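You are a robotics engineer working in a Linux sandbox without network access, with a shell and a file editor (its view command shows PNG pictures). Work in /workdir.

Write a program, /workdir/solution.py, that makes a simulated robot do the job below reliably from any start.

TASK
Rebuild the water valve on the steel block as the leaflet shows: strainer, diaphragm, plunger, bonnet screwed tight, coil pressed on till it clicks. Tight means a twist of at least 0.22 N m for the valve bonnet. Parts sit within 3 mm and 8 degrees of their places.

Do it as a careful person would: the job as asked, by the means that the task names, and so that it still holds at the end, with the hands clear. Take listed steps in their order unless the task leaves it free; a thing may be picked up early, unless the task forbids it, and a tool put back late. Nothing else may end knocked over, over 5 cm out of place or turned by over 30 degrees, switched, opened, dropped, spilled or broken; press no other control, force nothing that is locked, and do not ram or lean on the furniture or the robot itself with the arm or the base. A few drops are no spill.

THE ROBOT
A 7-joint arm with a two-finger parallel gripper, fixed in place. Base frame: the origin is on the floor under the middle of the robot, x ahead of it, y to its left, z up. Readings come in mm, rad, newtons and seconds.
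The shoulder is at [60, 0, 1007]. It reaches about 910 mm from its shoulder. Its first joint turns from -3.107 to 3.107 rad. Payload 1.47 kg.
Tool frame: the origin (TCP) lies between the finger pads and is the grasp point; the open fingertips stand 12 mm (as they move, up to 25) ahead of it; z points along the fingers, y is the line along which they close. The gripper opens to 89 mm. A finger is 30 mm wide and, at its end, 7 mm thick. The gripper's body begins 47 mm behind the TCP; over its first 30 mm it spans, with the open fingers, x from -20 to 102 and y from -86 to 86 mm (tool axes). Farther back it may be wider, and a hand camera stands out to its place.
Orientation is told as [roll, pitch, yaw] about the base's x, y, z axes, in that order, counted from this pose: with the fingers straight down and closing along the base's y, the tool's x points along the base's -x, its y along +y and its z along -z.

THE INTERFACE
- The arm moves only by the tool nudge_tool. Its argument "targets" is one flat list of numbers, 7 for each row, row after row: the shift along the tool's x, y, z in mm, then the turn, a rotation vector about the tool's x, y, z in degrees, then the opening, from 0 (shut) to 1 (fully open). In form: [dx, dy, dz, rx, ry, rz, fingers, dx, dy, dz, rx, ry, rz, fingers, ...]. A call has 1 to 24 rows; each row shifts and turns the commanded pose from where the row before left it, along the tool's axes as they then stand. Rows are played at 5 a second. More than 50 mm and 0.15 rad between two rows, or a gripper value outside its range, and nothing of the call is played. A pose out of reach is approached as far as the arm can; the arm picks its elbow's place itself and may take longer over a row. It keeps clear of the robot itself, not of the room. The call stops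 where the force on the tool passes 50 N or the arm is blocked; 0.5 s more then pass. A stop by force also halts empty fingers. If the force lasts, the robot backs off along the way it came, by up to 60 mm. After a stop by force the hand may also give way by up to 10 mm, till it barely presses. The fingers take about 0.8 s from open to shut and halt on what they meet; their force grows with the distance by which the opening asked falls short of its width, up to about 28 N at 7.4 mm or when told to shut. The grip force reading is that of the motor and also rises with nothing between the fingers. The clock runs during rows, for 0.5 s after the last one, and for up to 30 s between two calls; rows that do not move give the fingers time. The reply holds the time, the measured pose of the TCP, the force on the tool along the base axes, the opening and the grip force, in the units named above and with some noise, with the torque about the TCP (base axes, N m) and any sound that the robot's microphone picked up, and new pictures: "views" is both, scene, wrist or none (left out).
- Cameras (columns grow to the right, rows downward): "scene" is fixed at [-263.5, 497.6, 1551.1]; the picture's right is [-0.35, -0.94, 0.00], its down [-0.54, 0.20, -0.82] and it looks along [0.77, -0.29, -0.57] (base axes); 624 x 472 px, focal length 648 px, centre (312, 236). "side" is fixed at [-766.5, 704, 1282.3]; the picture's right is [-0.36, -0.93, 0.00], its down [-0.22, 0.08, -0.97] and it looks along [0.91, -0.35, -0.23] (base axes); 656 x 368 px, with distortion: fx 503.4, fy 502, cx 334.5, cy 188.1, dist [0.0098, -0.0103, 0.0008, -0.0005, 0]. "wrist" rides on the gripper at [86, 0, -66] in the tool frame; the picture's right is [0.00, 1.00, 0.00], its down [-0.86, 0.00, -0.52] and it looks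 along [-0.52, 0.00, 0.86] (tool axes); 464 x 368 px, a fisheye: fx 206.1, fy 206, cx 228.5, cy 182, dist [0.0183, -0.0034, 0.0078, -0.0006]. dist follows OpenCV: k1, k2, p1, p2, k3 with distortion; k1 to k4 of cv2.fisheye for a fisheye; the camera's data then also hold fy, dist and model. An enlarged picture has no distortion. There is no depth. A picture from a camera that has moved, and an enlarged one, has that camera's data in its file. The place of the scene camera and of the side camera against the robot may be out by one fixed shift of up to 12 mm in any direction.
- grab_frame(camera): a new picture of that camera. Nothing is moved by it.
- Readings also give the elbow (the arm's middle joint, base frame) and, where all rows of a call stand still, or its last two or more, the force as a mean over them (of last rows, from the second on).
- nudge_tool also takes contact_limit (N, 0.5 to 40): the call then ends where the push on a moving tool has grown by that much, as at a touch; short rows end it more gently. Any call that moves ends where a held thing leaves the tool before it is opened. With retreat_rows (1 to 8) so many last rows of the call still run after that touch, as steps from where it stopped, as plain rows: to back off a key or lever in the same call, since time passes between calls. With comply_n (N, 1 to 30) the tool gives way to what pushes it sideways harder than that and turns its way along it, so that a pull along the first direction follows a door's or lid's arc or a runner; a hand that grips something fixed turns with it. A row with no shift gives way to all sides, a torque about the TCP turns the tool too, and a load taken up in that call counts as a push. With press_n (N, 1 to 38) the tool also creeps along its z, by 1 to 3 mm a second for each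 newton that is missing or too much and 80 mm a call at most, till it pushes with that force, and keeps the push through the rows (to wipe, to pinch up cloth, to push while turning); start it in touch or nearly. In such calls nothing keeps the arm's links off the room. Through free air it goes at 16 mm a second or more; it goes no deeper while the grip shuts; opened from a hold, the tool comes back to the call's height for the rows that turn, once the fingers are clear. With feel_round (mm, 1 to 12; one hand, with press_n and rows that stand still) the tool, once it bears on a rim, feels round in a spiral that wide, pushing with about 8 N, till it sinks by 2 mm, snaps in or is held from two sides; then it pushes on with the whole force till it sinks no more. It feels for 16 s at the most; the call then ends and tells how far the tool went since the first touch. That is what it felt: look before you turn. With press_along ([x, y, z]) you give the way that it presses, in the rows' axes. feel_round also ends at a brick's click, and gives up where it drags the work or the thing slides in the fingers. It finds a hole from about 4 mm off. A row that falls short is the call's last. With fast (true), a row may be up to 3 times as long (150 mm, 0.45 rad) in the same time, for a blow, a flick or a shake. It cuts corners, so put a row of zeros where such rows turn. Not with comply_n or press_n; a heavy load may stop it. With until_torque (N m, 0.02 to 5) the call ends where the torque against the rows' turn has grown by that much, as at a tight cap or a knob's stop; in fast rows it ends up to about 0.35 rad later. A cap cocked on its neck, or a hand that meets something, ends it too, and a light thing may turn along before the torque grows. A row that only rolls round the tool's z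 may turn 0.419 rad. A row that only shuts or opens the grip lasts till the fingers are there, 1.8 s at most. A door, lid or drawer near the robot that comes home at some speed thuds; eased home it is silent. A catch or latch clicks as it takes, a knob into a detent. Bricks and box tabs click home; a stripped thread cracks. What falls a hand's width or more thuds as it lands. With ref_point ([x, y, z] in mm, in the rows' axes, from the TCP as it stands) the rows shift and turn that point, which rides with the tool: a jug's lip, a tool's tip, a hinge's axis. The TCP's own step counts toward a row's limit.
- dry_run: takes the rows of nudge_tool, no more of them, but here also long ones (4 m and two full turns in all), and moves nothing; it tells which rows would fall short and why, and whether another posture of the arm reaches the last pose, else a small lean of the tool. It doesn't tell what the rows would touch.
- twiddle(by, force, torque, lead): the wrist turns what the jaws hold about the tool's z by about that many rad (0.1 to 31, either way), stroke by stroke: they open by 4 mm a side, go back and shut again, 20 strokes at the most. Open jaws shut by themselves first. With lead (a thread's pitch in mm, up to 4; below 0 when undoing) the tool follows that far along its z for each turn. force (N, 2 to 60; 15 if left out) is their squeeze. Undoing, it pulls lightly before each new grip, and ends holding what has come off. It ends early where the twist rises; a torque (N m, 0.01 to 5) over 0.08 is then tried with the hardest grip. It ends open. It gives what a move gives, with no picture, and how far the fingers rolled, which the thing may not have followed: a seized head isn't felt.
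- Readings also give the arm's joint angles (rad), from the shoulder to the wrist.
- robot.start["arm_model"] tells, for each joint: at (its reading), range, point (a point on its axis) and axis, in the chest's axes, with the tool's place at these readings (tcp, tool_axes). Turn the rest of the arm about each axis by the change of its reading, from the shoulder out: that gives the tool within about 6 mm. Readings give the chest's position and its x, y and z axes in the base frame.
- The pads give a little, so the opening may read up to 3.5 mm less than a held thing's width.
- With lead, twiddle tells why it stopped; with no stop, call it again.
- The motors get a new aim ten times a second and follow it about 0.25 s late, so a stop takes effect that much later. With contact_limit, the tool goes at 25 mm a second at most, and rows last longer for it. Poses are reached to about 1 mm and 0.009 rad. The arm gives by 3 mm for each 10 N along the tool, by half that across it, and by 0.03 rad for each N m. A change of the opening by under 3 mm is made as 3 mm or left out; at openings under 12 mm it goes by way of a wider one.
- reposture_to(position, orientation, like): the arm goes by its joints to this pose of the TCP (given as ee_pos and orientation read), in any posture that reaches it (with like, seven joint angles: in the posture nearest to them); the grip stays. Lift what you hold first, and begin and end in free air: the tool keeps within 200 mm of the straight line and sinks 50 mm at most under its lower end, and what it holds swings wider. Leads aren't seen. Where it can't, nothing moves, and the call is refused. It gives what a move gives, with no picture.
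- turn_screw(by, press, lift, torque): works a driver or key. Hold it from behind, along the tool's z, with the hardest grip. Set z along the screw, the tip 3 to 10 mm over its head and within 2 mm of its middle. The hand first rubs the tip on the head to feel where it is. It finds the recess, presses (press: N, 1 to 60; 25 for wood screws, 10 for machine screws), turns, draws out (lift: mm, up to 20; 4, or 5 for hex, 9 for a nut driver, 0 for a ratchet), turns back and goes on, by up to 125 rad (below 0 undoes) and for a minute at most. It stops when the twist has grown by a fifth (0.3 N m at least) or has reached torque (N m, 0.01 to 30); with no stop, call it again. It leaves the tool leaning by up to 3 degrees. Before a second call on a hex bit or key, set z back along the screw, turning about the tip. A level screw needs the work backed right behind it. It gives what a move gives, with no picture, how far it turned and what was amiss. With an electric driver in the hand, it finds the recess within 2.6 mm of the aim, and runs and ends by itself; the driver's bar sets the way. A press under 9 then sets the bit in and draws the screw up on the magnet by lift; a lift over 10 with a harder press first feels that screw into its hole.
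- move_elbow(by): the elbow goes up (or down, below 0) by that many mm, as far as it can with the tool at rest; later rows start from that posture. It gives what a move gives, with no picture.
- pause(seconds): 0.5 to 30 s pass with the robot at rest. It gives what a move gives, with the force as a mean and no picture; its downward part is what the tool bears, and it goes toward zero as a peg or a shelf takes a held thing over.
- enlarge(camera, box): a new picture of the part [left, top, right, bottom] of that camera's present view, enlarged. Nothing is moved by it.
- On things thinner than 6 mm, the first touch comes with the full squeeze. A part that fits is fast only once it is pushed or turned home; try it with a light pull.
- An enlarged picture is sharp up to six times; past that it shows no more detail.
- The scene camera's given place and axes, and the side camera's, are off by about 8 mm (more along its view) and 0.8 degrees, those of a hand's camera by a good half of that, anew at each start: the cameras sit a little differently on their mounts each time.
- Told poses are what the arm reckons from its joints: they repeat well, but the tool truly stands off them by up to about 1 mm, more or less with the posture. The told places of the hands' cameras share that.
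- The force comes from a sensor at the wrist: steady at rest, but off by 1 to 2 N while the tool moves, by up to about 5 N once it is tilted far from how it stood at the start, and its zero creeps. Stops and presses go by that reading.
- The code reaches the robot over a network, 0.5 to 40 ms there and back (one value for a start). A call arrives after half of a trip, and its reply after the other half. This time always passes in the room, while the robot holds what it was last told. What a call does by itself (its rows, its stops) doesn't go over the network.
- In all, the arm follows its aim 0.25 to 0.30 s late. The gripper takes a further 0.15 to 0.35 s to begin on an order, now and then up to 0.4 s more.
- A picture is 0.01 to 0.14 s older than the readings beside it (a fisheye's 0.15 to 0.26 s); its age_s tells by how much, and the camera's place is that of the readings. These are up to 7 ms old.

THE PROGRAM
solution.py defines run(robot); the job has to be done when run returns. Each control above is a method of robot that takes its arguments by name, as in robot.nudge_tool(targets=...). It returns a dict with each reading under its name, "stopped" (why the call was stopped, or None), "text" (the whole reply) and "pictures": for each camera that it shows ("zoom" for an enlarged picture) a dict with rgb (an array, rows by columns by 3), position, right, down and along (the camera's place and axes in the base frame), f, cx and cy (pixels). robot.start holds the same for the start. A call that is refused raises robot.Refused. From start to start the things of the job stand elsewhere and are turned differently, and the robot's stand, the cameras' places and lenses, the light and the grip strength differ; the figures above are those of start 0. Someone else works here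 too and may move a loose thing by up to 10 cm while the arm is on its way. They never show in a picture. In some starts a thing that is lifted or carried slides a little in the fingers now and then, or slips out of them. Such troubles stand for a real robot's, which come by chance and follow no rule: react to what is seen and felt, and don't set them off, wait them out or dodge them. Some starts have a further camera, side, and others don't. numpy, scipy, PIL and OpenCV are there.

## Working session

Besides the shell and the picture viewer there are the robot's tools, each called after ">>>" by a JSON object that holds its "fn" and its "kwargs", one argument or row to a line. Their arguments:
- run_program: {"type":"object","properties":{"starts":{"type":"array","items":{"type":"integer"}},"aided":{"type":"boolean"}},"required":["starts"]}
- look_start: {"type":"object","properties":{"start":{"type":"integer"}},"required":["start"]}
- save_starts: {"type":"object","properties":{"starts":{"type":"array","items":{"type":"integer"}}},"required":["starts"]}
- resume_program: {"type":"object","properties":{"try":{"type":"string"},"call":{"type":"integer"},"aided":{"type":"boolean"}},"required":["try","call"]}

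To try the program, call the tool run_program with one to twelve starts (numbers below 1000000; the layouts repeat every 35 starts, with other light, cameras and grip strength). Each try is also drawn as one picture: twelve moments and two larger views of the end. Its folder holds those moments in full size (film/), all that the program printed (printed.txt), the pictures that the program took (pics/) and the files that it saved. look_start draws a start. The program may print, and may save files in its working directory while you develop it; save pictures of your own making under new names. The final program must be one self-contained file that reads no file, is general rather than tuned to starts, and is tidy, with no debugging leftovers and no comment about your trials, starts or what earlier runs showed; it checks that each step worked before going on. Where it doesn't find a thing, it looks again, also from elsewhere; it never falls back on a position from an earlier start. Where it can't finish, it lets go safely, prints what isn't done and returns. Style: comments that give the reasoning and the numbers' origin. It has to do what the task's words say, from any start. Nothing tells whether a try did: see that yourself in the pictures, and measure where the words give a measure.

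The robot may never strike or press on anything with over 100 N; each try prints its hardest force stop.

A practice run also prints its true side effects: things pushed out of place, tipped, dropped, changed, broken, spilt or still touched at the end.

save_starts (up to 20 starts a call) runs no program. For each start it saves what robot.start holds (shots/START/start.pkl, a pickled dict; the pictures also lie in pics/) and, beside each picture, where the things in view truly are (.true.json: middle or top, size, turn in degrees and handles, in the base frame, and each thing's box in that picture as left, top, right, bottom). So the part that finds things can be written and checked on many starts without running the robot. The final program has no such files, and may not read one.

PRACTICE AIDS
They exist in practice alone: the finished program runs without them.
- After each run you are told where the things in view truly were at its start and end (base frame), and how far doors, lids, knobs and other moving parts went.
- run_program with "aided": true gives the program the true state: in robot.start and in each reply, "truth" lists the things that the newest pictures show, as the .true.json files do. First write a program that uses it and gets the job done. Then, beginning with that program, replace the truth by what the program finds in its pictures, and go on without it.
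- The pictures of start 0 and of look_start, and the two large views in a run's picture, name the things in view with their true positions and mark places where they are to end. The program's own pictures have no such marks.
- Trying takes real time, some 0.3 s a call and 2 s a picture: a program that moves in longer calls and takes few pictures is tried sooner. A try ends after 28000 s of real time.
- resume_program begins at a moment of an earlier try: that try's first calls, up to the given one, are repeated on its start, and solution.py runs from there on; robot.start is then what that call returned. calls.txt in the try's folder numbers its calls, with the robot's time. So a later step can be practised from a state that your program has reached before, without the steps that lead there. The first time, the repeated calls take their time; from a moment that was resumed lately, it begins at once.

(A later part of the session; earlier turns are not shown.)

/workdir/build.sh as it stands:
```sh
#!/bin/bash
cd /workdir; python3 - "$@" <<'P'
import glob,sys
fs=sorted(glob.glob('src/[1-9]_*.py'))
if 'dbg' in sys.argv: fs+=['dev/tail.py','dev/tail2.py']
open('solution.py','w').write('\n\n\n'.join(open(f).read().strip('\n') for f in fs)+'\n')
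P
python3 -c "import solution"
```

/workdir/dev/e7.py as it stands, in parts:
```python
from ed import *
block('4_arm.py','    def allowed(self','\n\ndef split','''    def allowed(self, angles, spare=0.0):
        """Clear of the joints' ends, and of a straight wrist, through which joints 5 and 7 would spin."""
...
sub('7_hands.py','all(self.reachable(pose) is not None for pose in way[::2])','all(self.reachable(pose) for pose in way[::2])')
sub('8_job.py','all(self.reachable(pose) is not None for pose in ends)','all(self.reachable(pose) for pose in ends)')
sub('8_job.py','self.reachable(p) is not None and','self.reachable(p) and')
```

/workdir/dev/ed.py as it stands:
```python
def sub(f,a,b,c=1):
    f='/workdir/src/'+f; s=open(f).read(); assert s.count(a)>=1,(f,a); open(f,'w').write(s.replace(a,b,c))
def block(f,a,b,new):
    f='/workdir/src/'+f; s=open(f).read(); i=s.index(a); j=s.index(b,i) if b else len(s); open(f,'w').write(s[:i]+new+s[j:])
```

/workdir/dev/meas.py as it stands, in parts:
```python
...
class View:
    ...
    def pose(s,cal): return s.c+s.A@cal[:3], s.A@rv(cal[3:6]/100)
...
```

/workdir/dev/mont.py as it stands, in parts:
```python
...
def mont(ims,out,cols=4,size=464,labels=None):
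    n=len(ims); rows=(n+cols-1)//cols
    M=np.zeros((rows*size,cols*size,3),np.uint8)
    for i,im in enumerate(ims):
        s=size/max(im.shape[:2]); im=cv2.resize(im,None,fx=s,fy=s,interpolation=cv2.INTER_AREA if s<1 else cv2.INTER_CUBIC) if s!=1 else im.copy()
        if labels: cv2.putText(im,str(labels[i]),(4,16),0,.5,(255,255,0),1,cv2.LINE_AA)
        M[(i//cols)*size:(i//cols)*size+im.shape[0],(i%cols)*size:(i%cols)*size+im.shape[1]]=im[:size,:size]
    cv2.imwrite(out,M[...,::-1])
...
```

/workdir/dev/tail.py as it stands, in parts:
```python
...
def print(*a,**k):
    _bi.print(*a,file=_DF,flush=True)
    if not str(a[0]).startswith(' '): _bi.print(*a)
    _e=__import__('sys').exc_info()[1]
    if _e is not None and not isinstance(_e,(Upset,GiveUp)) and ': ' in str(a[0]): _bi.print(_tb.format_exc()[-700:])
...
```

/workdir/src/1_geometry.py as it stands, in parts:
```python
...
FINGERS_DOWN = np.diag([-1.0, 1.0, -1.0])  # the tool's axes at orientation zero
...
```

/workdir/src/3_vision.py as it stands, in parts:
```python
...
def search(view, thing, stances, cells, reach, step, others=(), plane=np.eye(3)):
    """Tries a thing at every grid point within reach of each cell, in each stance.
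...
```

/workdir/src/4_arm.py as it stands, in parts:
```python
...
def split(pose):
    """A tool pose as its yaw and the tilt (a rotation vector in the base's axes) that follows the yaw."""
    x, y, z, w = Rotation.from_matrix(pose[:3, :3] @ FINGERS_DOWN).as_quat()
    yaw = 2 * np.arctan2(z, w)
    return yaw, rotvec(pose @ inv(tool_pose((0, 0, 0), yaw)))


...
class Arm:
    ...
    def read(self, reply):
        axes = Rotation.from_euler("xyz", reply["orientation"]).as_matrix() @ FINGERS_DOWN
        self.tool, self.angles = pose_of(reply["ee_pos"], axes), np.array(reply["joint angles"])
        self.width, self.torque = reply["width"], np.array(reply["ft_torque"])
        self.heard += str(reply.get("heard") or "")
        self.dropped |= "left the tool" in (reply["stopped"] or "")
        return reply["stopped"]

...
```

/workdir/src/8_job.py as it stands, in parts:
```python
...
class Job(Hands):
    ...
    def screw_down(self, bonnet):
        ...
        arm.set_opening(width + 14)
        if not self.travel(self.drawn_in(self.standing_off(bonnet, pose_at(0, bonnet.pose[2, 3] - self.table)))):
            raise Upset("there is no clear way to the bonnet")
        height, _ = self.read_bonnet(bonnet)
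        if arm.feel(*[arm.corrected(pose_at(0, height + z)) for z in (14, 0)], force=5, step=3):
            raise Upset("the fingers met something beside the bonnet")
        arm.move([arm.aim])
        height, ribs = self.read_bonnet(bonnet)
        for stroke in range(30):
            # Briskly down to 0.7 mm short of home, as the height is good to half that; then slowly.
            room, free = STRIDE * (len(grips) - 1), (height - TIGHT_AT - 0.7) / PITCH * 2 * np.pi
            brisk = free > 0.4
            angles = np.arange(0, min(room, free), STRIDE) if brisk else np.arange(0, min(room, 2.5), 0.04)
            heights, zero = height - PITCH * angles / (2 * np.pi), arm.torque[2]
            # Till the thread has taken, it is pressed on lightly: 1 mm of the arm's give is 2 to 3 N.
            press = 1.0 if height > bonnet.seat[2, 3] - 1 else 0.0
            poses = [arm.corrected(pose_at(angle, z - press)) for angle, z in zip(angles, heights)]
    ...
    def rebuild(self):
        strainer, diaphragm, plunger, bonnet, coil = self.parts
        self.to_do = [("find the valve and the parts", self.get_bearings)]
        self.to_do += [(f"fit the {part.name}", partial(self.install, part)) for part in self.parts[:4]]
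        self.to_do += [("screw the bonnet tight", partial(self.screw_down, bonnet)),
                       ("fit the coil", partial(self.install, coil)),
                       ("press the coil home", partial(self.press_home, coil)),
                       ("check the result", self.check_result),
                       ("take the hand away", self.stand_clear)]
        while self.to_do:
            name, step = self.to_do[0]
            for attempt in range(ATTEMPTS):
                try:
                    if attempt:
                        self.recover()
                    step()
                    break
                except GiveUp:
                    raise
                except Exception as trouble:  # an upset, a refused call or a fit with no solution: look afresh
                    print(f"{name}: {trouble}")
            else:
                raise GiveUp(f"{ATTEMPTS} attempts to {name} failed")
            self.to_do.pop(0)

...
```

```bash
cd /workdir/dev && python3 - <<'P'
from ed import *
sub('4_arm.py','x, y, z, w = Rotation.from_matrix(pose[:3, :3] @ FINGERS_DOWN).as_quat()','z, w = Rotation.from_matrix(pose[:3, :3] @ FINGERS_DOWN).as_quat()[2:]')
sub('8_job.py','for stroke in range(30):','for _ in range(30):')
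sub('8_job.py','strainer, diaphragm, plunger, bonnet, coil = self.parts\n        self.to_do','bonnet, coil = self.parts[3:]\n        self.to_do')
P
cd /workdir && ./build.sh && cd dev && sed -n 60,200p mock.py | tail -40; cat lib.py | head -30; timeout 400 python3 -u mock.py 1 3 2>&1 | tail -20
```

```text
        for t in things+[hand]:
            c={'board':(200,140,80),'valve body':(110,115,120),'f':(25,25,25)}.get(t.name) or COL[t.name]
            for k,so in enumerate(t.solids):
                P=carry(t.pose,so.surface(8.)*[1,t.squeeze,1])
                if (carry(inv(v.camera),P)[:,2]<5).any(): continue
                if t is s.body and k: c=(170,165,150)
                if t in s.seated and t.name in('strainer','diaphragm'): continue
                cv2.fillConvexPoly(im,cv2.convexHull(np.round(px(P)).astype(np.int32)),c)
        for t in things[1:]:
            e=t.outline(t.pose,v.eye,[o for o in things[1:]+[hand] if o is not t]); L=3.1 if t is s.body else 1.1
            if not len(e): continue
            e=e[carry(inv(v.camera)@t.pose,e[:,:3])[:,2]>5]
            L=np.where(np.abs(e[:,2])>17,1.1,L)[:,None]
            a,b=px(carry(t.pose,e[:,:3]-L*e[:,3:])),px(carry(t.pose,e[:,:3]+L*e[:,3:]))
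            n=unit((b-a)[:,::-1]*(1,-1))*1.5
            for u,w,m in zip(a,b,n):
                for sg,c in((1,(250,250,250)),(-1,(0,0,0))): cv2.line(im,tuple(int(x) for x in (u+sg*m)*8),tuple(int(x) for x in (w+sg*m)*8),c,2,cv2.LINE_AA,3)
        pic['rgb']=cv2.resize(im,size,interpolation=cv2.INTER_AREA); return pic
    def cam(s,C,**k): return dict(position=C[:3,3],right=C[:3,0],down=C[:3,1],along=C[:3,2],**k)
    def grab_frame(s,camera):
        if camera!='wrist': return s.reply(pictures={camera:s.start['pictures'][camera]})
        p=dict(s.start['pictures']['wrist']); p.update(s.cam(s.pose@s.mount))
        return s.reply(pictures=dict(wrist=s.render(p,(464,368))))
    def enlarge(s,camera,box):
        assert 0<=box[0]<box[2]<=464 and 0<=box[1]<box[3]<=368,box
        C=s.pose@s.mount; z=s.lens.rays(np.array([(box[0]+box[2])/2,(box[1]+box[3])/2]))@s.lens.camera[:3,:3]
        x=unit(np.cross([0,1,0],z)); C=C@pose_of((0,0,0),np.c_[x,np.cross(z,x),z])
        s.lastpic=s.render(s.cam(C,f=232/np.tan((box[2]-box[0])/2/206),cx=232,cy=232),(464,464))
        return s.reply(pictures=dict(zoom=s.lastpic))
def job_for(f,bearings=False):
    j=Job(f); j.leaflet=f.leaflet; j.map_obstacles=lambda p:None
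    if not bearings:
        j.table=750; j.board.pose=f.board.pose.copy(); j.body.pose=f.body.pose.copy(); j.get_bearings=lambda:None
    return j
if __name__=='__main__':
    for n in map(int,sys.argv[1:]):
        f=Fake(n); j=job_for(f,True); t=time.time()
        j.read_bonnet=(lambda rb:lambda b:(rb(b)[0],0.))(j.read_bonnet)
        try: j.rebuild(); print(n,'done',f.t,f.calls,time.time()-t,[p.name for p in f.seated])
        except GiveUp as e: print(n,'gave up',e); j.let_go_safely(); cv2.imwrite('/workdir/v/a.png',f.lastpic['rgb'][...,::-1])
import glob,sys,pickle,time,os
sys.path.insert(0,'/workdir/dev')
exec(''.join(open(f).read() for f in sorted(glob.glob('/workdir/src/[1-9]_*.py'))))
from mont import mont
from lay import LAY
np.set_printoptions(precision=2,suppress=True,linewidth=160)
def overlay(view,things,k=2):
    im=cv2.resize(view.rgb,None,fx=k,fy=k,interpolation=cv2.INTER_CUBIC)
    for t,p,*o in things:
        for u in view.traced(t,p,*o)[1]:
            if abs(u).max()<3000: cv2.circle(im,tuple(int(x) for x in ((u+.5)*k-.5)*8),9,(0,255,0),-1,cv2.LINE_AA,3)
    return im
1 done 358.49999999999085 180 41.635202407836914 ['strainer', 'diaphragm', 'plunger', 'bonnet', 'coil']
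3 done 435.5999999999875 216 52.91559433937073 ['strainer', 'diaphragm', 'plunger', 'bonnet', 'coil']
```

```bash
cd /workdir && ./build.sh && cp solution.py dev/sol_clean_028.py && tail -12 solution.py && df -h . | tail -1 && du -sh runs
```

```text
                self.let_go_by_feel()
            self.stand_clear()


def run(robot):
    job = Job(robot)
    try:
        job.rebuild()
        print("The valve is rebuilt.")
    except GiveUp as reason:
        job.let_go_safely()
        print(f"Stopped: {reason}. Not done: {', '.join(name for name, _ in job.to_do)}.")
/dev/vda        252G  5.9G   76G   8% /
4.3G	runs
```

>>> {"fn": "run_program", "kwargs": {
  "starts": [35,36,37,38,40,41,42,43,44,45,54,67],
  "aided": false
}}

```text
start 35: the program ran to its end; ended at 557 s after 382 calls; force stops 0; side effects: none; picture: runs/028_start35/film.png
truly, at the start (base frame, mm): water valve body middle [711.0, 86.0, 778.0], turned 113.0 degrees; inlet strainer middle [557.0, 164.0, 771.0], turned 180.0 degrees; valve diaphragm middle [495.0, 164.0, 768.0], turned 180.0 degrees; valve plunger middle [495.0, 83.0, 772.0], turned 87.0 degrees; valve bonnet middle [540.0, 102.0, 786.0], turned 180.0 degrees; solenoid coil middle [441.0, 113.0, 772.0], turned -58.0 degrees; valve parts board middle [495.0, 130.0, 757.0], turned 180.0 degrees
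truly, at the end (base frame, mm): water valve body middle [759.0, 118.0, 778.0], turned 123.0 degrees; inlet strainer middle [782.0, 83.0, 805.0], turned 122.0 degrees; valve diaphragm middle [748.0, 135.0, 804.0], turned -177.0 degrees; valve plunger middle [749.0, 135.0, 821.0], turned 87.0 degrees; valve bonnet middle [748.0, 135.0, 821.0], turned 92.0 degrees; solenoid coil middle [746.0, 133.0, 830.0], turned 125.0 degrees; water valve leaflet middle [664.0, -127.0, 883.0], turned 180.0 degrees; valve parts board middle [495.0, 130.0, 757.0], turned 180.0 degrees; carrot top middle [497.0, -318.0, 762.0], turned -150.0 degrees; lemon peel middle [535.0, -340.0, 763.0], turned 90.0 degrees; scrap saucer middle [510.0, -340.0, 760.0], turned 0.0 degrees
truly, parts that move: pizza box lid flap turns from 90 (shut) to 0 (open) degrees: 0 at the start, 0 to 0 on the way, 0 at the end
find the valve and the parts: the valve is not where it was
The valve is rebuilt.

start 36: the program ran to its end; ended at 556 s after 383 calls; force stops 0; side effects: none; picture: runs/028_start36/film.png
truly, at the start (base frame, mm): water valve body middle [729.0, 97.0, 778.0], turned -161.0 degrees; inlet strainer middle [554.0, 133.0, 771.0], turned 171.0 degrees; valve diaphragm middle [418.0, 172.0, 768.0], turned -26.0 degrees; valve plunger middle [404.0, 131.0, 772.0], turned -61.0 degrees; valve bonnet middle [528.0, 75.0, 786.0], turned 171.0 degrees; solenoid coil middle [443.0, 87.0, 772.0], turned 171.0 degrees; valve parts board middle [487.0, 110.0, 757.0], turned 171.0 degrees; water valve leaflet middle [699.0, -126.0, 883.0], turned -176.0 degrees
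truly, at the end (base frame, mm): water valve body middle [727.0, 96.0, 778.0], turned -162.0 degrees; inlet strainer middle [767.0, 109.0, 805.0], turned -162.0 degrees; valve diaphragm middle [708.0, 90.0, 804.0], turned -31.0 degrees; valve plunger middle [708.0, 90.0, 820.0], turned -66.0 degrees; valve bonnet middle [707.0, 90.0, 821.0], turned 40.0 degrees; solenoid coil middle [708.0, 87.0, 830.0], turned -162.0 degrees; water valve leaflet middle [699.0, -126.0, 883.0], turned -176.0 degrees; valve parts board middle [487.0, 110.0, 757.0], turned 171.0 degrees
truly, parts that move: spray bottle trigger turns from 0 (shut) to 20 (open) degrees: -0 at the start, -0 to -0 on the way, -0 at the end; pizza box lid flap turns from 90 (shut) to 0 (open) degrees: 0 at the start, 0 to 0 on the way, 0 at the end
fit the bonnet: the move was stopped (stopped in row 5: the held thing left the tool; the commanded pose is now the measured one)
The valve is rebuilt.

start 37: the program ran to its end; ended at 473 s after 320 calls; force stops 0; side effects: none; picture: runs/028_start37/film.png
truly, at the start (base frame, mm): water valve body middle [614.0, 325.0, 778.0], turned 103.0 degrees; inlet strainer middle [540.0, -11.0, 763.0], turned -176.0 degrees; valve diaphragm middle [611.0, 79.0, 768.0], turned -92.0 degrees; valve plunger middle [610.0, 19.0, 772.0], turned -92.0 degrees; valve bonnet middle [674.0, 122.0, 786.0], turned -92.0 degrees; solenoid coil middle [646.0, 5.0, 772.0], turned 5.0 degrees; valve parts board middle [645.0, 78.0, 757.0], turned -92.0 degrees
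truly, at the end (base frame, mm): water valve body middle [613.0, 325.0, 778.0], turned 103.0 degrees; inlet strainer middle [622.0, 284.0, 805.0], turned 102.0 degrees; valve diaphragm middle [608.0, 344.0, 804.0], turned -90.0 degrees; valve plunger middle [608.0, 344.0, 821.0], turned -91.0 degrees; valve bonnet middle [608.0, 344.0, 822.0], turned 89.0 degrees; solenoid coil middle [605.0, 344.0, 831.0], turned 102.0 degrees; valve parts board middle [645.0, 78.0, 757.0], turned -91.0 degrees; water valve leaflet middle [875.0, 277.0, 883.0], turned -87.0 degrees
truly, parts that move: pizza box left lid wing turns from 90 (shut) to 0 (open) degrees: 0 at the start, 0 to 0 on the way, 0 at the end; pizza box lid flap turns from 90 (shut) to 0 (open) degrees: 0 at the start, 0 to 0 on the way, 0 at the end; pizza box lid turns from 90 (shut) to 0 (open) degrees: 0 at the start, 0 to 0 on the way, 0 at the end
The valve is rebuilt.

start 38: the program ran to its end; ended at 584 s after 362 calls; force stops 0; side effects: none; picture: runs/028_start38/film.png
truly, at the start (base frame, mm): water valve body middle [721.0, 209.0, 778.0], turned 137.0 degrees; inlet strainer middle [539.0, 317.0, 759.0], turned 1.0 degrees; valve diaphragm middle [491.0, 273.0, 768.0], turned -25.0 degrees; valve plunger middle [418.0, 237.0, 772.0], turned 79.0 degrees; valve bonnet middle [511.0, 193.0, 781.0], turned -13.0 degrees; solenoid coil middle [430.0, 189.0, 772.0], turned -27.0 degrees; valve parts board middle [488.0, 226.0, 757.0], turned 171.0 degrees
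truly, at the end (base frame, mm): water valve body middle [720.0, 209.0, 778.0], turned 137.0 degrees; inlet strainer middle [751.0, 181.0, 805.0], turned -43.0 degrees; valve diaphragm middle [706.0, 223.0, 804.0], turned -29.0 degrees; valve plunger middle [706.0, 223.0, 821.0], turned 76.0 degrees; valve bonnet middle [706.0, 223.0, 821.0], turned -84.0 degrees; solenoid coil middle [704.0, 220.0, 830.0], turned 143.0 degrees; water valve leaflet middle [693.0, -10.0, 883.0], turned 179.0 degrees; valve parts board middle [488.0, 226.0, 757.0], turned 171.0 degrees; carrot top middle [497.0, -218.0, 762.0], turned -150.0 degrees; lemon peel middle [535.0, -240.0, 763.0], turned 90.0 degrees; scrap saucer middle [510.0, -240.0, 760.0], turned 0.0 degrees
truly, parts that move: pizza box lid flap turns from 90 (shut) to 0 (open) degrees: 0 at the start, 0 to 0 on the way, 0 at the end
fit the coil: the coil does not sit right
The valve is rebuilt.

start 40: the program ran to its end; ended at 599 s after 396 calls; force stops 0; side effects: none; picture: runs/028_start40/film.png
truly, at the start (base frame, mm): water valve body middle [702.0, 293.0, 778.0], turned 120.0 degrees; inlet strainer middle [392.0, 199.0, 763.0], turned 149.0 degrees; valve diaphragm middle [495.0, 314.0, 768.0], turned -180.0 degrees; valve plunger middle [404.0, 269.0, 772.0], turned 156.0 degrees; valve bonnet middle [510.0, 245.0, 781.0], turned 98.0 degrees; solenoid coil middle [455.0, 251.0, 772.0], turned -180.0 degrees; valve parts board middle [495.0, 280.0, 757.0], turned -180.0 degrees
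truly, at the end (base frame, mm): water valve body middle [701.0, 293.0, 778.0], turned 120.0 degrees; inlet strainer middle [723.0, 257.0, 805.0], turned 120.0 degrees; valve diaphragm middle [691.0, 310.0, 804.0], turned -178.0 degrees; valve plunger middle [692.0, 311.0, 820.0], turned 155.0 degrees; valve bonnet middle [691.0, 310.0, 821.0], turned 110.0 degrees; solenoid coil middle [689.0, 309.0, 830.0], turned 120.0 degrees; water valve leaflet middle [746.0, 44.0, 883.0], turned 178.0 degrees; valve parts board middle [495.0, 280.0, 757.0], turned -180.0 degrees; dish sponge middle [783.0, -166.0, 766.0]; carrot top middle [497.0, -168.0, 762.0], turned -150.0 degrees; lemon peel middle [535.0, -190.0, 763.0], turned 90.0 degrees; scrap saucer middle [510.0, -190.0, 760.0], turned 0.0 degrees
truly, parts that move: pizza box lid flap turns from 90 (shut) to 0 (open) degrees: 0 at the start, 0 to 0 on the way, 0 at the end; pizza box left lid wing turns from 90 (shut) to 0 (open) degrees: 0 at the start, 0 to 0 on the way, 0 at the end; pizza box lid turns from 90 (shut) to 0 (open) degrees: 0 at the start, 0 to 0 on the way, 0 at the end
fit the strainer: the strainer is not where it was
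fit the strainer: the strainer does not sit right
fit the bonnet: the bonnet is not as it was in the fingers
The valve is rebuilt.

start 41: the program ran to its end; ended at 591 s after 416 calls; force stops 0; side effects: none; picture: runs/028_start41/film.png
truly, at the start (base frame, mm): water valve body middle [712.0, 124.0, 778.0], turned 167.0 degrees; inlet strainer middle [556.0, 160.0, 771.0], turned 179.0 degrees; valve diaphragm middle [502.0, 177.0, 768.0], turned -105.0 degrees; valve plunger middle [434.0, 163.0, 772.0], turned 179.0 degrees; valve bonnet middle [532.0, 112.0, 781.0], turned 57.0 degrees; solenoid coil middle [436.0, 96.0, 772.0], turned -55.0 degrees
truly, at the end (base frame, mm): water valve body middle [711.0, 124.0, 778.0], turned 166.0 degrees; inlet strainer middle [752.0, 114.0, 805.0], turned 166.0 degrees; valve diaphragm middle [692.0, 129.0, 804.0], turned -99.0 degrees; valve plunger middle [692.0, 128.0, 821.0], turned -178.0 degrees; valve bonnet middle [692.0, 129.0, 821.0], turned 94.0 degrees; solenoid coil middle [691.0, 126.0, 830.0], turned 166.0 degrees; water valve leaflet middle [710.0, -85.0, 883.0], turned -174.0 degrees; valve parts board middle [493.0, 128.0, 757.0], turned 179.0 degrees; carrot top middle [497.0, -318.0, 762.0], turned -150.0 degrees; lemon peel middle [535.0, -340.0, 763.0], turned 90.0 degrees; scrap saucer middle [510.0, -340.0, 760.0], turned 0.0 degrees; celery stub middle [498.0, -360.0, 762.0], turned -30.0 degrees
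truly, parts that move: pizza box lid flap turns from 90 (shut) to 0 (open) degrees: 0 at the start, 0 to 0 on the way, 0 at the end; spray bottle trigger turns from 0 (shut) to 20 (open) degrees: -0 at the start, -0 to -0 on the way, -0 at the end
fit the diaphragm: the diaphragm does not sit right
fit the coil: the move was stopped (stopped in row 12: the held thing left the tool; the commanded pose is now the measured one)
The valve is rebuilt.

start 42: the program ran to its end; ended at 518 s after 350 calls; force stops 0; side effects: none; picture: runs/028_start42/film.png
truly, at the start (base frame, mm): water valve body middle [673.0, 251.0, 778.0], turned -48.0 degrees; inlet strainer middle [504.0, 243.0, 771.0], turned 179.0 degrees; valve diaphragm middle [425.0, 179.0, 768.0], turned -32.0 degrees; valve plunger middle [475.0, 240.0, 772.0], turned -38.0 degrees; valve bonnet middle [486.0, 181.0, 786.0], turned 179.0 degrees; solenoid coil middle [368.0, 207.0, 772.0], turned 106.0 degrees; valve parts board middle [441.0, 209.0, 757.0], turned 179.0 degrees
truly, at the end (base frame, mm): water valve body middle [673.0, 251.0, 778.0], turned -48.0 degrees; inlet strainer middle [645.0, 282.0, 805.0], turned 131.0 degrees; valve diaphragm middle [686.0, 236.0, 804.0], turned -23.0 degrees; valve plunger middle [686.0, 235.0, 821.0], turned -49.0 degrees; valve bonnet middle [686.0, 236.0, 821.0], turned 76.0 degrees; solenoid coil middle [688.0, 238.0, 830.0], turned -49.0 degrees; water valve leaflet middle [638.0, -6.0, 883.0], turned 171.0 degrees; valve parts board middle [441.0, 209.0, 757.0], turned 179.0 degrees; carrot top middle [447.0, -218.0, 762.0], turned -150.0 degrees; lemon peel middle [485.0, -240.0, 763.0], turned 90.0 degrees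; spray bottle trigger middle [950.0, -203.0, 975.0], turned to -0.0 degrees (shut 0.0, open 20.0); scrap saucer middle [460.0, -240.0, 760.0], turned 0.0 degrees; lower dishwasher rack middle [841.0, -19.0, 541.0], turned -91.0 degrees
truly, parts that move: pizza box left lid wing turns from 90 (shut) to 0 (open) degrees: 0 at the start, 0 to 0 on the way, 0 at the end; pizza box lid flap turns from 90 (shut) to 0 (open) degrees: 0 at the start, 0 to 0 on the way, 0 at the end; pizza box lid turns from 90 (shut) to 0 (open) degrees: 0 at the start, 0 to 0 on the way, 0 at the end; spray bottle trigger turns from 0 (shut) to 20 (open) degrees: -0 at the start, -0 to -0 on the way, -0 at the end
fit the coil: the move was stopped (stopped in row 5: the held thing left the tool; the commanded pose is now the measured one)
The valve is rebuilt.

start 43: the program ran to its end; ended at 489 s after 337 calls; force stops 0; side effects: none; picture: runs/028_start43/film.png
truly, at the start (base frame, mm): water valve body middle [672.0, 249.0, 778.0], turned 61.0 degrees; inlet strainer middle [498.0, 306.0, 771.0], turned -166.0 degrees; valve diaphragm middle [438.0, 291.0, 768.0], turned -166.0 degrees; valve plunger middle [379.0, 221.0, 772.0], turned 143.0 degrees; valve bonnet middle [496.0, 242.0, 786.0], turned -166.0 degrees; solenoid coil middle [419.0, 237.0, 772.0], turned 0.0 degrees; valve parts board middle [446.0, 258.0, 757.0], turned -166.0 degrees
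truly, at the end (base frame, mm): water valve body middle [671.0, 249.0, 778.0], turned 61.0 degrees; inlet strainer middle [651.0, 212.0, 805.0], turned -119.0 degrees; valve diaphragm middle [681.0, 266.0, 804.0], turned -171.0 degrees; valve plunger middle [681.0, 266.0, 820.0], turned 143.0 degrees; valve bonnet middle [681.0, 266.0, 821.0], turned 73.0 degrees; solenoid coil middle [679.0, 268.0, 830.0], turned 61.0 degrees; water valve leaflet middle [648.0, -2.0, 883.0], turned -175.0 degrees; valve parts board middle [446.0, 258.0, 757.0], turned -166.0 degrees; dish sponge middle [689.0, -214.0, 766.0]; spray bottle trigger middle [950.0, -203.0, 975.0], turned to -0.0 degrees (shut 0.0, open 20.0)
truly, parts that move: pizza box left lid wing turns from 90 (shut) to 0 (open) degrees: 0 at the start, 0 to 0 on the way, 0 at the end; pizza box lid flap turns from 90 (shut) to 0 (open) degrees: 0 at the start, 0 to 0 on the way, 0 at the end; spray bottle trigger turns from 0 (shut) to 20 (open) degrees: -0 at the start, -0 to -0 on the way, -0 at the end
The valve is rebuilt.

start 44: the program ran to its end; ended at 501 s after 357 calls; force stops 0; side effects: none; picture: runs/028_start44/film.png
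truly, at the start (base frame, mm): water valve body middle [331.0, 452.0, 778.0], turned -144.0 degrees; inlet strainer middle [445.0, 306.0, 771.0], turned 14.0 degrees; valve diaphragm middle [502.0, 283.0, 768.0], turned -39.0 degrees; valve plunger middle [548.0, 245.0, 772.0], turned -39.0 degrees; valve bonnet middle [507.0, 359.0, 786.0], turned -39.0 degrees; solenoid coil middle [573.0, 306.0, 772.0], turned -39.0 degrees; valve parts board middle [524.0, 309.0, 757.0], turned -39.0 degrees
truly, at the end (base frame, mm): water valve body middle [331.0, 450.0, 778.0], turned -144.0 degrees; inlet strainer middle [365.0, 475.0, 805.0], turned 36.0 degrees; valve diaphragm middle [315.0, 439.0, 804.0], turned -43.0 degrees; valve plunger middle [315.0, 438.0, 821.0], turned -45.0 degrees; valve bonnet middle [315.0, 439.0, 821.0], turned -127.0 degrees; solenoid coil middle [316.0, 436.0, 830.0], turned -144.0 degrees; valve parts board middle [524.0, 309.0, 757.0], turned -39.0 degrees; water valve leaflet middle [498.0, 625.0, 883.0], turned -48.0 degrees
truly, parts that move: pizza box lid flap turns from 90 (shut) to 0 (open) degrees: 0 at the start, 0 to 0 on the way, 0 at the end
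The valve is rebuilt.

start 45: the program ran to its end; ended at 479 s after 321 calls; force stops 0; side effects: none; picture: runs/028_start45/film.png
truly, at the start (base frame, mm): water valve body middle [705.0, 280.0, 778.0], turned -86.0 degrees; inlet strainer middle [386.0, 266.0, 763.0], turned -123.0 degrees; valve diaphragm middle [495.0, 265.0, 768.0], turned -18.0 degrees; valve plunger middle [456.0, 261.0, 772.0], turned -61.0 degrees; valve bonnet middle [547.0, 209.0, 786.0], turned 175.0 degrees; solenoid coil middle [449.0, 197.0, 772.0], turned 57.0 degrees; water valve leaflet middle [668.0, -33.0, 883.0], turned 176.0 degrees; carrot top middle [497.0, -218.0, 762.0], turned -150.0 degrees; scrap saucer middle [510.0, -240.0, 760.0], turned 0.0 degrees; celery stub middle [498.0, -260.0, 762.0], turned -30.0 degrees; lemon peel middle [535.0, -240.0, 763.0], turned 90.0 degrees; valve parts board middle [504.0, 240.0, 757.0], turned 175.0 degrees
truly, at the end (base frame, mm): water valve body middle [704.0, 279.0, 778.0], turned -86.0 degrees; inlet strainer middle [701.0, 321.0, 805.0], turned -87.0 degrees; valve diaphragm middle [706.0, 259.0, 804.0], turned -21.0 degrees; valve plunger middle [706.0, 260.0, 821.0], turned -69.0 degrees; valve bonnet middle [706.0, 259.0, 821.0], turned 63.0 degrees; solenoid coil middle [709.0, 260.0, 830.0], turned -86.0 degrees; water valve leaflet middle [668.0, -33.0, 883.0], turned 176.0 degrees; valve parts board middle [504.0, 240.0, 757.0], turned 175.0 degrees; dirty plate middle [765.0, 120.0, 516.0], turned 40.0 degrees; carrot top middle [497.0, -218.0, 762.0], turned -150.0 degrees
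truly, parts that move: pizza box lid flap turns from 90 (shut) to 0 (open) degrees: 0 at the start, 0 to 0 on the way, 0 at the end; pizza box left lid wing turns from 90 (shut) to 0 (open) degrees: 0 at the start, 0 to 0 on the way, 0 at the end
The valve is rebuilt.

start 54: the program ran to its end; ended at 494 s after 345 calls; force stops 0; side effects: none; picture: runs/028_start54/film.png
truly, at the start (base frame, mm): water valve body middle [680.0, 122.0, 778.0], turned 155.0 degrees; inlet strainer middle [505.0, 192.0, 771.0], turned -177.0 degrees; valve diaphragm middle [444.0, 188.0, 768.0], turned -177.0 degrees; valve plunger middle [400.0, 194.0, 772.0], turned 117.0 degrees; valve bonnet middle [492.0, 129.0, 786.0], turned -177.0 degrees; solenoid coil middle [407.0, 123.0, 772.0], turned -177.0 degrees; valve parts board middle [445.0, 154.0, 757.0], turned -177.0 degrees
truly, at the end (base frame, mm): water valve body middle [679.0, 122.0, 778.0], turned 155.0 degrees; inlet strainer middle [717.0, 105.0, 805.0], turned 155.0 degrees; valve diaphragm middle [661.0, 131.0, 804.0], turned 176.0 degrees; valve plunger middle [661.0, 131.0, 820.0], turned 110.0 degrees; valve bonnet middle [661.0, 131.0, 821.0], turned 54.0 degrees; solenoid coil middle [660.0, 128.0, 830.0], turned 155.0 degrees; water valve leaflet middle [657.0, -123.0, 883.0], turned 173.0 degrees; valve parts board middle [445.0, 154.0, 757.0], turned -177.0 degrees; dish sponge middle [690.0, -327.0, 766.0]; carrot top middle [447.0, -318.0, 762.0], turned -150.0 degrees; lemon peel middle [485.0, -340.0, 763.0], turned 90.0 degrees; scrap saucer middle [460.0, -340.0, 760.0], turned 0.0 degrees
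truly, parts that move: pizza box lid flap turns from 90 (shut) to 0 (open) degrees: 0 at the start, 0 to 0 on the way, 0 at the end
The valve is rebuilt.

start 67: the program ran to its end; ended at 567 s after 381 calls; force stops 0; side effects: none; picture: runs/028_start67/film.png
truly, at the start (base frame, mm): water valve body middle [651.0, 178.0, 778.0], turned 180.0 degrees; inlet strainer middle [414.0, 78.0, 759.0], turned -4.0 degrees; valve diaphragm middle [482.0, 233.0, 768.0], turned 119.0 degrees; valve plunger middle [394.0, 241.0, 772.0], turned 167.0 degrees; valve bonnet middle [495.0, 161.0, 786.0], turned -179.0 degrees; solenoid coil middle [440.0, 178.0, 772.0], turned -9.0 degrees; valve parts board middle [449.0, 188.0, 757.0], turned -179.0 degrees; water valve leaflet middle [631.0, -76.0, 883.0], turned -176.0 degrees
truly, at the end (base frame, mm): water valve body middle [650.0, 178.0, 778.0], turned 180.0 degrees; inlet strainer middle [692.0, 178.0, 805.0], turned -1.0 degrees; valve diaphragm middle [630.0, 178.0, 804.0], turned 117.0 degrees; valve plunger middle [630.0, 179.0, 820.0], turned 164.0 degrees; valve bonnet middle [630.0, 178.0, 821.0], turned 72.0 degrees; solenoid coil middle [630.0, 175.0, 830.0], turned 180.0 degrees; valve parts board middle [449.0, 188.0, 757.0], turned -179.0 degrees; water valve leaflet middle [631.0, -76.0, 883.0], turned -176.0 degrees
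truly, parts that move: pizza box left lid wing turns from 90 (shut) to 0 (open) degrees: 0 at the start, 0 to 0 on the way, 0 at the end; pizza box left back ear turns from 90 (shut) to 0 (open) degrees: 0 at the start, 0 to 0 on the way, 0 at the end; pizza box lid turns from 90 (shut) to 0 (open) degrees: 0 at the start, 0 to 0 on the way, 0 at the end; pizza box lid flap turns from 90 (shut) to 0 (open) degrees: 0 at the start, 0 to 0 on the way, 0 at the end
fit the strainer: the strainer is not where it was
The valve is rebuilt.
```

```bash
cd /workdir/runs/028_start38 && ls && ls pics | wc -l && ls film && tail -75 calls.txt | cut -c1-260
```

```text
calls.txt
film
film.png
pics
printed.txt
solution.py
282
00_0s.png
01_37s.png
02_67s.png
03_92s.png
04_122s.png
05_157s.png
06_188s.png
07_242s.png
08_305s.png
09_385s.png
10_480s.png
11_584s.png
288 479.3 s nudge_tool
289 480.2 s nudge_tool
290 480.9 s nudge_tool
291 481.7 s nudge_tool
292 482.4 s nudge_tool
293 483.6 s nudge_tool
294 485.0 s nudge_tool
295 485.0 s enlarge
296 485.1 s enlarge
297 488.5 s nudge_tool
298 490.7 s nudge_tool
299 490.8 s enlarge
300 492.3 s nudge_tool
301 495.9 s nudge_tool
302 497.1 s nudge_tool
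303 497.1 s enlarge
304 497.6 s enlarge
305 501.1 s nudge_tool
306 502.2 s nudge_tool
307 505.2 s nudge_tool
308 506.4 s nudge_tool
309 506.4 s enlarge
310 509.9 s nudge_tool
311 511.2 s nudge_tool
312 512.8 s nudge_tool
313 512.8 s enlarge
314 515.0 s nudge_tool
315 520.3 s nudge_tool
316 521.9 s nudge_tool
317 523.1 s nudge_tool
318 524.2 s nudge_tool
319 524.2 s enlarge
320 524.6 s enlarge
321 529.9 s nudge_tool
322 531.0 s nudge_tool
323 533.4 s nudge_tool
324 535.0 s nudge_tool
325 535.0 s enlarge
326 535.1 s enlarge
327 540.2 s nudge_tool
328 541.1 s nudge_tool
329 542.3 s nudge_tool
330 542.3 s enlarge
331 542.4 s enlarge
332 544.4 s nudge_tool
333 547.4 s nudge_tool
334 550.2 s nudge_tool
335 550.2 s enlarge
336 550.3 s enlarge
337 552.3 s nudge_tool
338 552.3 s enlarge
339 552.4 s enlarge
340 554.6 s nudge_tool
341 556.6 s nudge_tool
342 556.6 s enlarge
343 559.5 s nudge_tool
344 564.7 s nudge_tool
345 566.5 s nudge_tool
346 567.7 s nudge_tool
347 567.7 s enlarge
348 567.8 s enlarge
349 569.8 s nudge_tool
350 570.8 s nudge_tool
351 571.9 s nudge_tool
352 571.9 s enlarge
353 572.0 s enlarge
354 573.8 s nudge_tool
355 576.3 s nudge_tool
356 576.4 s enlarge
357 576.4 s enlarge
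358 578.5 s nudge_tool
359 578.5 s enlarge
360 578.6 s enlarge
361 580.6 s nudge_tool
362 583.6 s nudge_tool
```

View /workdir/runs/028_start38/film.png

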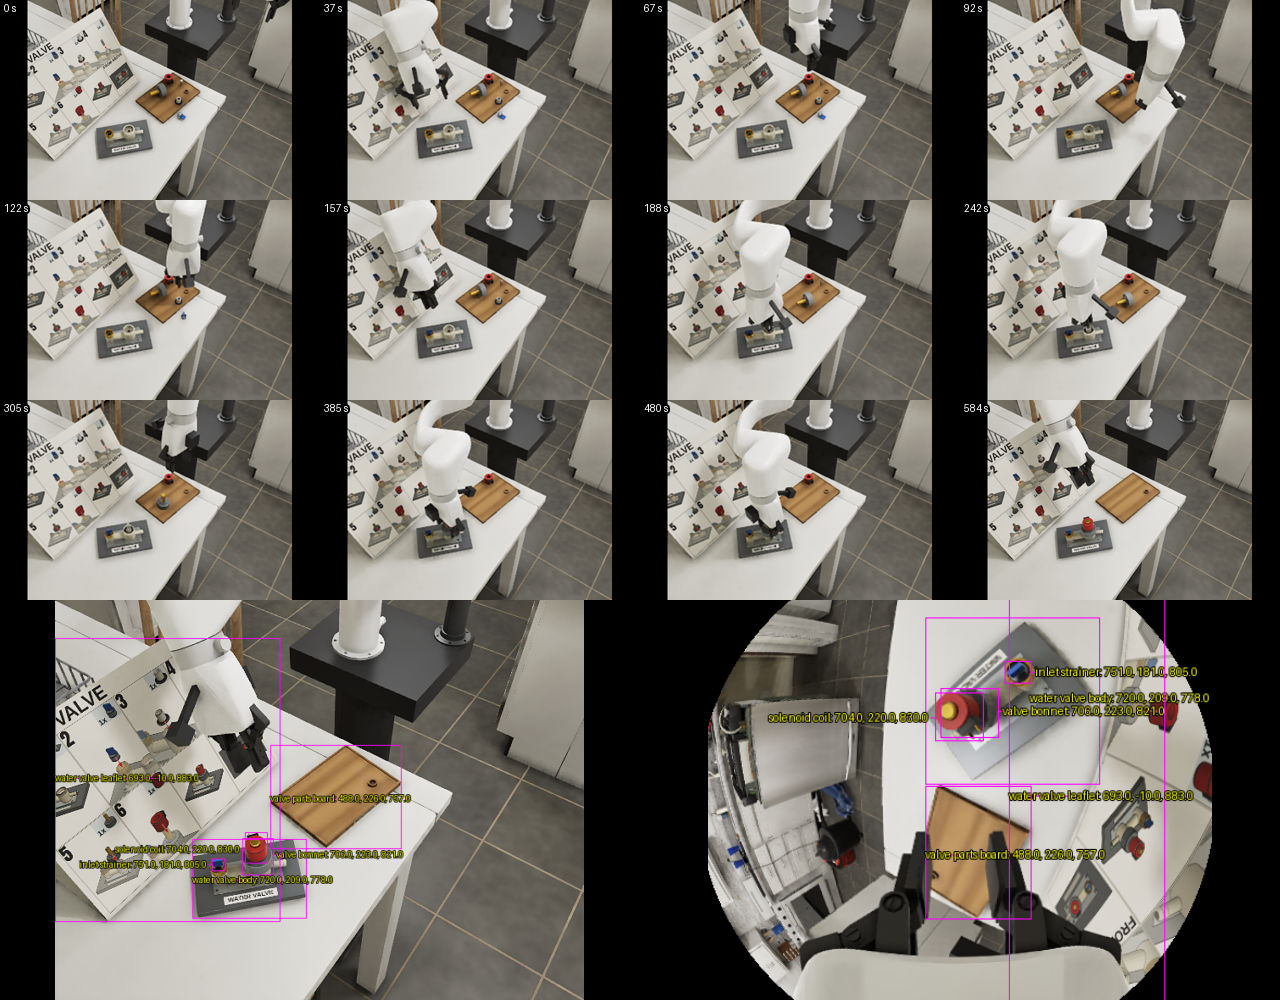

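```bash
cd /workdir/runs && for d in 026_* 027_*; do echo -n "$d: "; python3 - $d <<'P'
import re,sys
L=open(sys.argv[1]+'/dbg.txt').read().splitlines()
out=[];by=None
for l in L:
    m=re.search(r'body y(-?[\d.]+)',l)
    if m: by=float(m.group(1))
    if 'see_in_hand' in l or 'seated coil' in l:
        if by is None: continue
        m=re.search(r'err .* y(-?[\d.]+)/(-?[\d.]+)',l)
        if m:
            e,t=map(float,m.groups()); w=lambda a:(a+180)%360-180
            out.append(('H' if 'see_in' in l else 'S')+f'{w(t-by):.1f}({w(e-t):+.1f})')
    if 'insert coil' in l: out.append(re.search(r'tilt \d+',l).group(0))
print(' '.join(out[-6:]))
P
done
```

```text
026_start11: H-101.0(+1.9) H-1.0(+0.3) tilt 1 S0.0(+1.3) S0.0(+0.6) S1.0(+0.3)
026_start12: H-74.0(-0.2) H0.0(+0.0) tilt 0 S0.0(+0.1) S1.0(-0.3)
026_start13: H61.0(-0.1) H1.0(-0.6) tilt 0 S1.0(-0.2) S0.0(+0.0)
026_start14: H79.0(-0.1) H0.0(+0.1) tilt 1 S0.0(-0.4) S0.0(-0.2)
026_start15: H136.0(+0.2) H0.0(-0.4) tilt 0 S0.0(-0.3) S0.0(-0.5)
026_start16: H49.0(+0.2) H0.0(+0.4) tilt 0 S0.0(-0.2) S0.0(-0.4)
026_start17: H-55.0(+0.6) H0.0(+0.4) tilt 0 S0.0(+0.4) S0.0(-0.3)
026_start4: H-21.0(-0.1) H0.0(+0.3) tilt 1 S0.0(+0.4) S0.0(+0.3)
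027_start18: H-65.0(+1.2) H-1.0(+0.7) tilt 0 S-1.0(+1.4) S-1.0(+1.4)
027_start21: H112.0(+0.8) H-1.0(+1.0) H0.0(+0.5) tilt 0 S0.0(+0.1) S0.0(+0.6)
027_start22: H3.0(+0.3) H0.0(+0.2) tilt 1 S-4.0(+0.9) S-4.0(-0.4)
027_start23: H-140.0(+0.3) H0.0(-0.1) tilt 1 S0.0(-0.3) S0.0(+0.0)
027_start24: H117.0(+0.3) H0.0(+0.1) H0.0(+0.2) tilt 1 S0.0(+1.5) S0.0(+0.8)
027_start25: H165.0(-0.9) H0.0(-0.3) H0.0(-0.3) tilt 0 S0.0(-0.5) S0.0(-0.9)
027_start26: H82.0(+0.4) H0.0(+0.0) tilt 1 S0.0(+0.1) S0.0(+0.6)
027_start27: H-58.0(+0.2) H0.0(+0.4) H0.0(+0.4) tilt 1 S0.0(+0.3) S0.0(-0.5)
027_start28: H144.0(+0.6) H0.0(-0.3) tilt 1 S0.0(+0.2) S0.0(+0.1)
027_start29: H-22.0(+0.7) H0.0(+0.1) tilt 0 S-1.0(+0.7) S0.0(-0.9)
027_start30: H0.0(-0.1) H-1.0(+0.5) tilt 9 S-1.0(+1.0) S-1.0(+0.2)
027_start31: H-11.0(-0.4) H0.0(-1.1) tilt 1 S-1.0(+0.3) S-1.0(+0.2)
```

```bash
cd /workdir/runs/028_start38 && ls pics | tail -60 | tr '\n' ' '; cat /workdir/dev/mont.py; cat pics/$(ls pics | grep json | tail -1) | head -c 900
```

```text
315_zoom.json 315_zoom.png 316_zoom.json 316_zoom.png 324_zoom.json 324_zoom.png 325_zoom.json 325_zoom.png 334_zoom.json 334_zoom.png 335_zoom.json 335_zoom.png 338_zoom.json 338_zoom.png 342_zoom.json 342_zoom.png 343_zoom.json 343_zoom.png 349_zoom.json 349_zoom.png 353_zoom.json 353_zoom.png 359_zoom.json 359_zoom.png 360_zoom.json 360_zoom.png 366_zoom.json 366_zoom.png 367_zoom.json 367_zoom.png 371_zoom.json 371_zoom.png 372_zoom.json 372_zoom.png 376_zoom.json 376_zoom.png 377_zoom.json 377_zoom.png 379_zoom.json 379_zoom.png 380_zoom.json 380_zoom.png 383_zoom.json 383_zoom.png 389_zoom.json 389_zoom.png 390_zoom.json 390_zoom.png 394_zoom.json 394_zoom.png 395_zoom.json 395_zoom.png 398_zoom.json 398_zoom.png 399_zoom.json 399_zoom.png 401_zoom.json 401_zoom.png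 402_zoom.json 402_zoom.png import sys,pickle,numpy as np,cv2
def mont(ims,out,cols=4,size=464,labels=None):
    n=len(ims); rows=(n+cols-1)//cols
    M=np.zeros((rows*size,cols*size,3),np.uint8)
    for i,im in enumerate(ims):
        s=size/max(im.shape[:2]); im=cv2.resize(im,None,fx=s,fy=s,interpolation=cv2.INTER_AREA if s<1 else cv2.INTER_CUBIC) if s!=1 else im.copy()
        if labels: cv2.putText(im,str(labels[i]),(4,16),0,.5,(255,255,0),1,cv2.LINE_AA)
        M[(i//cols)*size:(i//cols)*size+im.shape[0],(i%cols)*size:(i%cols)*size+im.shape[1]]=im[:size,:size]
    cv2.imwrite(out,M[...,::-1])
if __name__=='__main__':
    L=pickle.load(open(sys.argv[1],'rb'))
    a,b=(int(sys.argv[2]),int(sys.argv[3])) if len(sys.argv)>3 else (0,len(L))
    mont([l['pic']['rgb'] for l in L[a:b]],'v/a.png',int(sys.argv[4]) if len(sys.argv)>4 else 4,int(sys.argv[5]) if len(sys.argv)>5 else 464,labels=[f"{a+i} {l['tag']}" for i,l in enumerate(L[a:b])])
{"position": [713.4, 152.1, 963.0], "right": [0.1237, -0.8715, -0.4747], "down": [-0.9059, -0.2944, 0.3046], "along": [-0.4052, 0.3923, -0.8258], "f": 817.5, "cx": 224.8, "cy": 535.4, "age_s": 0.228}
```

```bash
cd /workdir/dev && python3 - <<'P'
import cv2
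from mont import mont
n=[334,335,338,342,343,349,353,360,367,372,377,380]
mont([cv2.imread(f'/workdir/runs/028_start38/pics/{i}_zoom.png')[...,::-1] for i in n],'/workdir/v/a.png',4,380,labels=n)
P
grep -n "coil" /workdir/runs/027_start22/dbg.txt | tail -22 | cut -c1-250; awk '/take coil/{f=1} f' /workdir/runs/027_start22/dbg.txt | head -30 | cut -c1-220
```

```text
11:  [110s pic 22 cpu 0.4] measure coil 0.85 err [ 0.43 -0.28 -0.3 ] y179.2/179.0 t0.2/0
12:  [110s pic 22 cpu 0.7] hunt coil err [ 0.43 -0.28 -0.3 ] y179.2/179.0 t0.2/0
148:  [593s pic 120 cpu 0.2] survey coil 
150:  [604s pic 121 cpu 0.4] measure coil 0.90 err [ 0.54 -0.08  0.12] y179.3/179.0 t0.3/0
151:  [612s pic 123 cpu 0.4] measure coil 0.87 err [ 0.46 -0.01 -0.23] y179.4/179.0 t0.1/0
152:    stance coil 0.90 rise 0.2 lean 0.1 err [ 0.49 -0.12 -0.07] y179.4/179.0 t0.1/0
153:  [618s pic 123 cpu 1.2] take coil w32.0 tilt 0 q7 1.64
154:  [618s pic 123 cpu 1.6] fetch coil 
159:  [635s pic 126 cpu 1.0] insert coil tilt 1 q7 2.11
162:  [645s pic 130 cpu 1.2] seated coil True [0.71, 0.69, 0.68] [-0.19  0.27 -0.19] y-3.4 t0.4 err [ 1.35 -0.46 -0.38] y172.9/172.0 t0.4/0
168:  [663s pic 131 cpu 0.1] press_home coil 
174:  [677s pic 139 cpu 1.2] seated coil True [0.9, 0.9, 0.85] [ 0.03 -0.23 -0.55] y-4.5 t0.3 err [ 0.73 -0.11 -0.06] y171.6/172.0 t0.3/0
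  [618s pic 123 cpu 1.2] take coil w32.0 tilt 0 q7 1.64
  [618s pic 123 cpu 1.6] fetch coil 
  [618s pic 124 cpu 0.3] see_in_hand [0.83, 0.83, 0.82] w32.0 in_hand [-0.62 -0.25 32.82] sl0.4 seat [324.77  52.38 -42.4 ] err [ 0.94  0.62 -0.64] y179.3/179.0 t0.4/0 TH[ 3.11  0.67 18.2 ]
  [626s pic 125 cpu 0.3] see_in_hand [0.81, 0.81, 0.81] w32.0 in_hand [-0.6  -0.63 32.58] sl0.5 seat [-0.66 -0.1  39.93] err [ 0.92 -0.12 -0.28] y176.2/176.0 t0.0/0 TH[ 2.46  0.27 18.32]
  [626s pic 126 cpu 0.0] track_body 0.89 [748.25 149.64 749.98] y176.2 t0.0
      [631] nudge_tool stopped: stopped in row 22: the force on the tool changed by as much as was ask F=[-0.4, 0.0, 0.5] T=[0.06, 0.02, -0.01]
  [635s pic 126 cpu 1.0] insert coil tilt 1 q7 2.11
  [638s pic 127 cpu 0.1] track_body 0.80 [748.17 149.94 749.98] y176.2 t0.0
  [645s pic 129 cpu 0.1] track_body 0.84 [748.56 149.4  749.98] y176.3 t0.0
  [645s pic 130 cpu 1.2] seated coil True [0.71, 0.69, 0.68] [-0.19  0.27 -0.19] y-3.4 t0.4 err [ 1.35 -0.46 -0.38] y172.9/172.0 t0.4/0
  [653s pic 131 cpu 0.1] track_body 0.78 [748.18 149.57 749.98] y176.2 t0.0
      [656] nudge_tool stopped: stopped in row 10: the force on the tool changed by as much as was ask F=[-0.1, -0.3, 1.0] T=[0.08, 0.04, -0.01]
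      [661] nudge_tool stopped: stopped in row 24: the force on the tool changed by as much as was ask F=[0.0, 0.2, 0.8] T=[0.05, 0.01, -0.02]
      [661] HEARD snap
      move: gap [-1.04 -0.14  1.2 ] [-0.11  0.23 -0.31] q [ 0.03  0.89  0.38  0.98 -0.3   1.32 -0.11] dq [-0.01 -0.01 -0.    0.03  0.   -0.02 -0.  ]
  [663s pic 131 cpu 0.1] press_home coil 
  [664s pic 132 cpu 0.0] track_body 0.73 [748.28 149.47 749.98] y176.3 t0.0
  [669s pic 134 cpu 0.0] track_body 0.67 [748.21 149.31 749.98] y176.5 t0.0
  [669s pic 135 cpu 0.8] seated strainer True [0.78, 0.8, 0.64] [-0.23 -0.24 -0.08] y0.8 t0.0 err [ 0.37 -0.04  0.2 ] y177.3/-3.0 t0.0/0
  [673s pic 136 cpu 0.1] track_body 0.78 [748.3  149.06 749.98] y176.3 t0.0
  [677s pic 138 cpu 0.0] track_body 0.79 [748.2  149.26 749.98] y176.2 t0.0
  [677s pic 139 cpu 1.2] seated coil True [0.9, 0.9, 0.85] [ 0.03 -0.23 -0.55] y-4.5 t0.3 err [ 0.73 -0.11 -0.06] y171.6/172.0 t0.3/0
The valve is rebuilt.
real 761.9849283695221 robot 684.1
```

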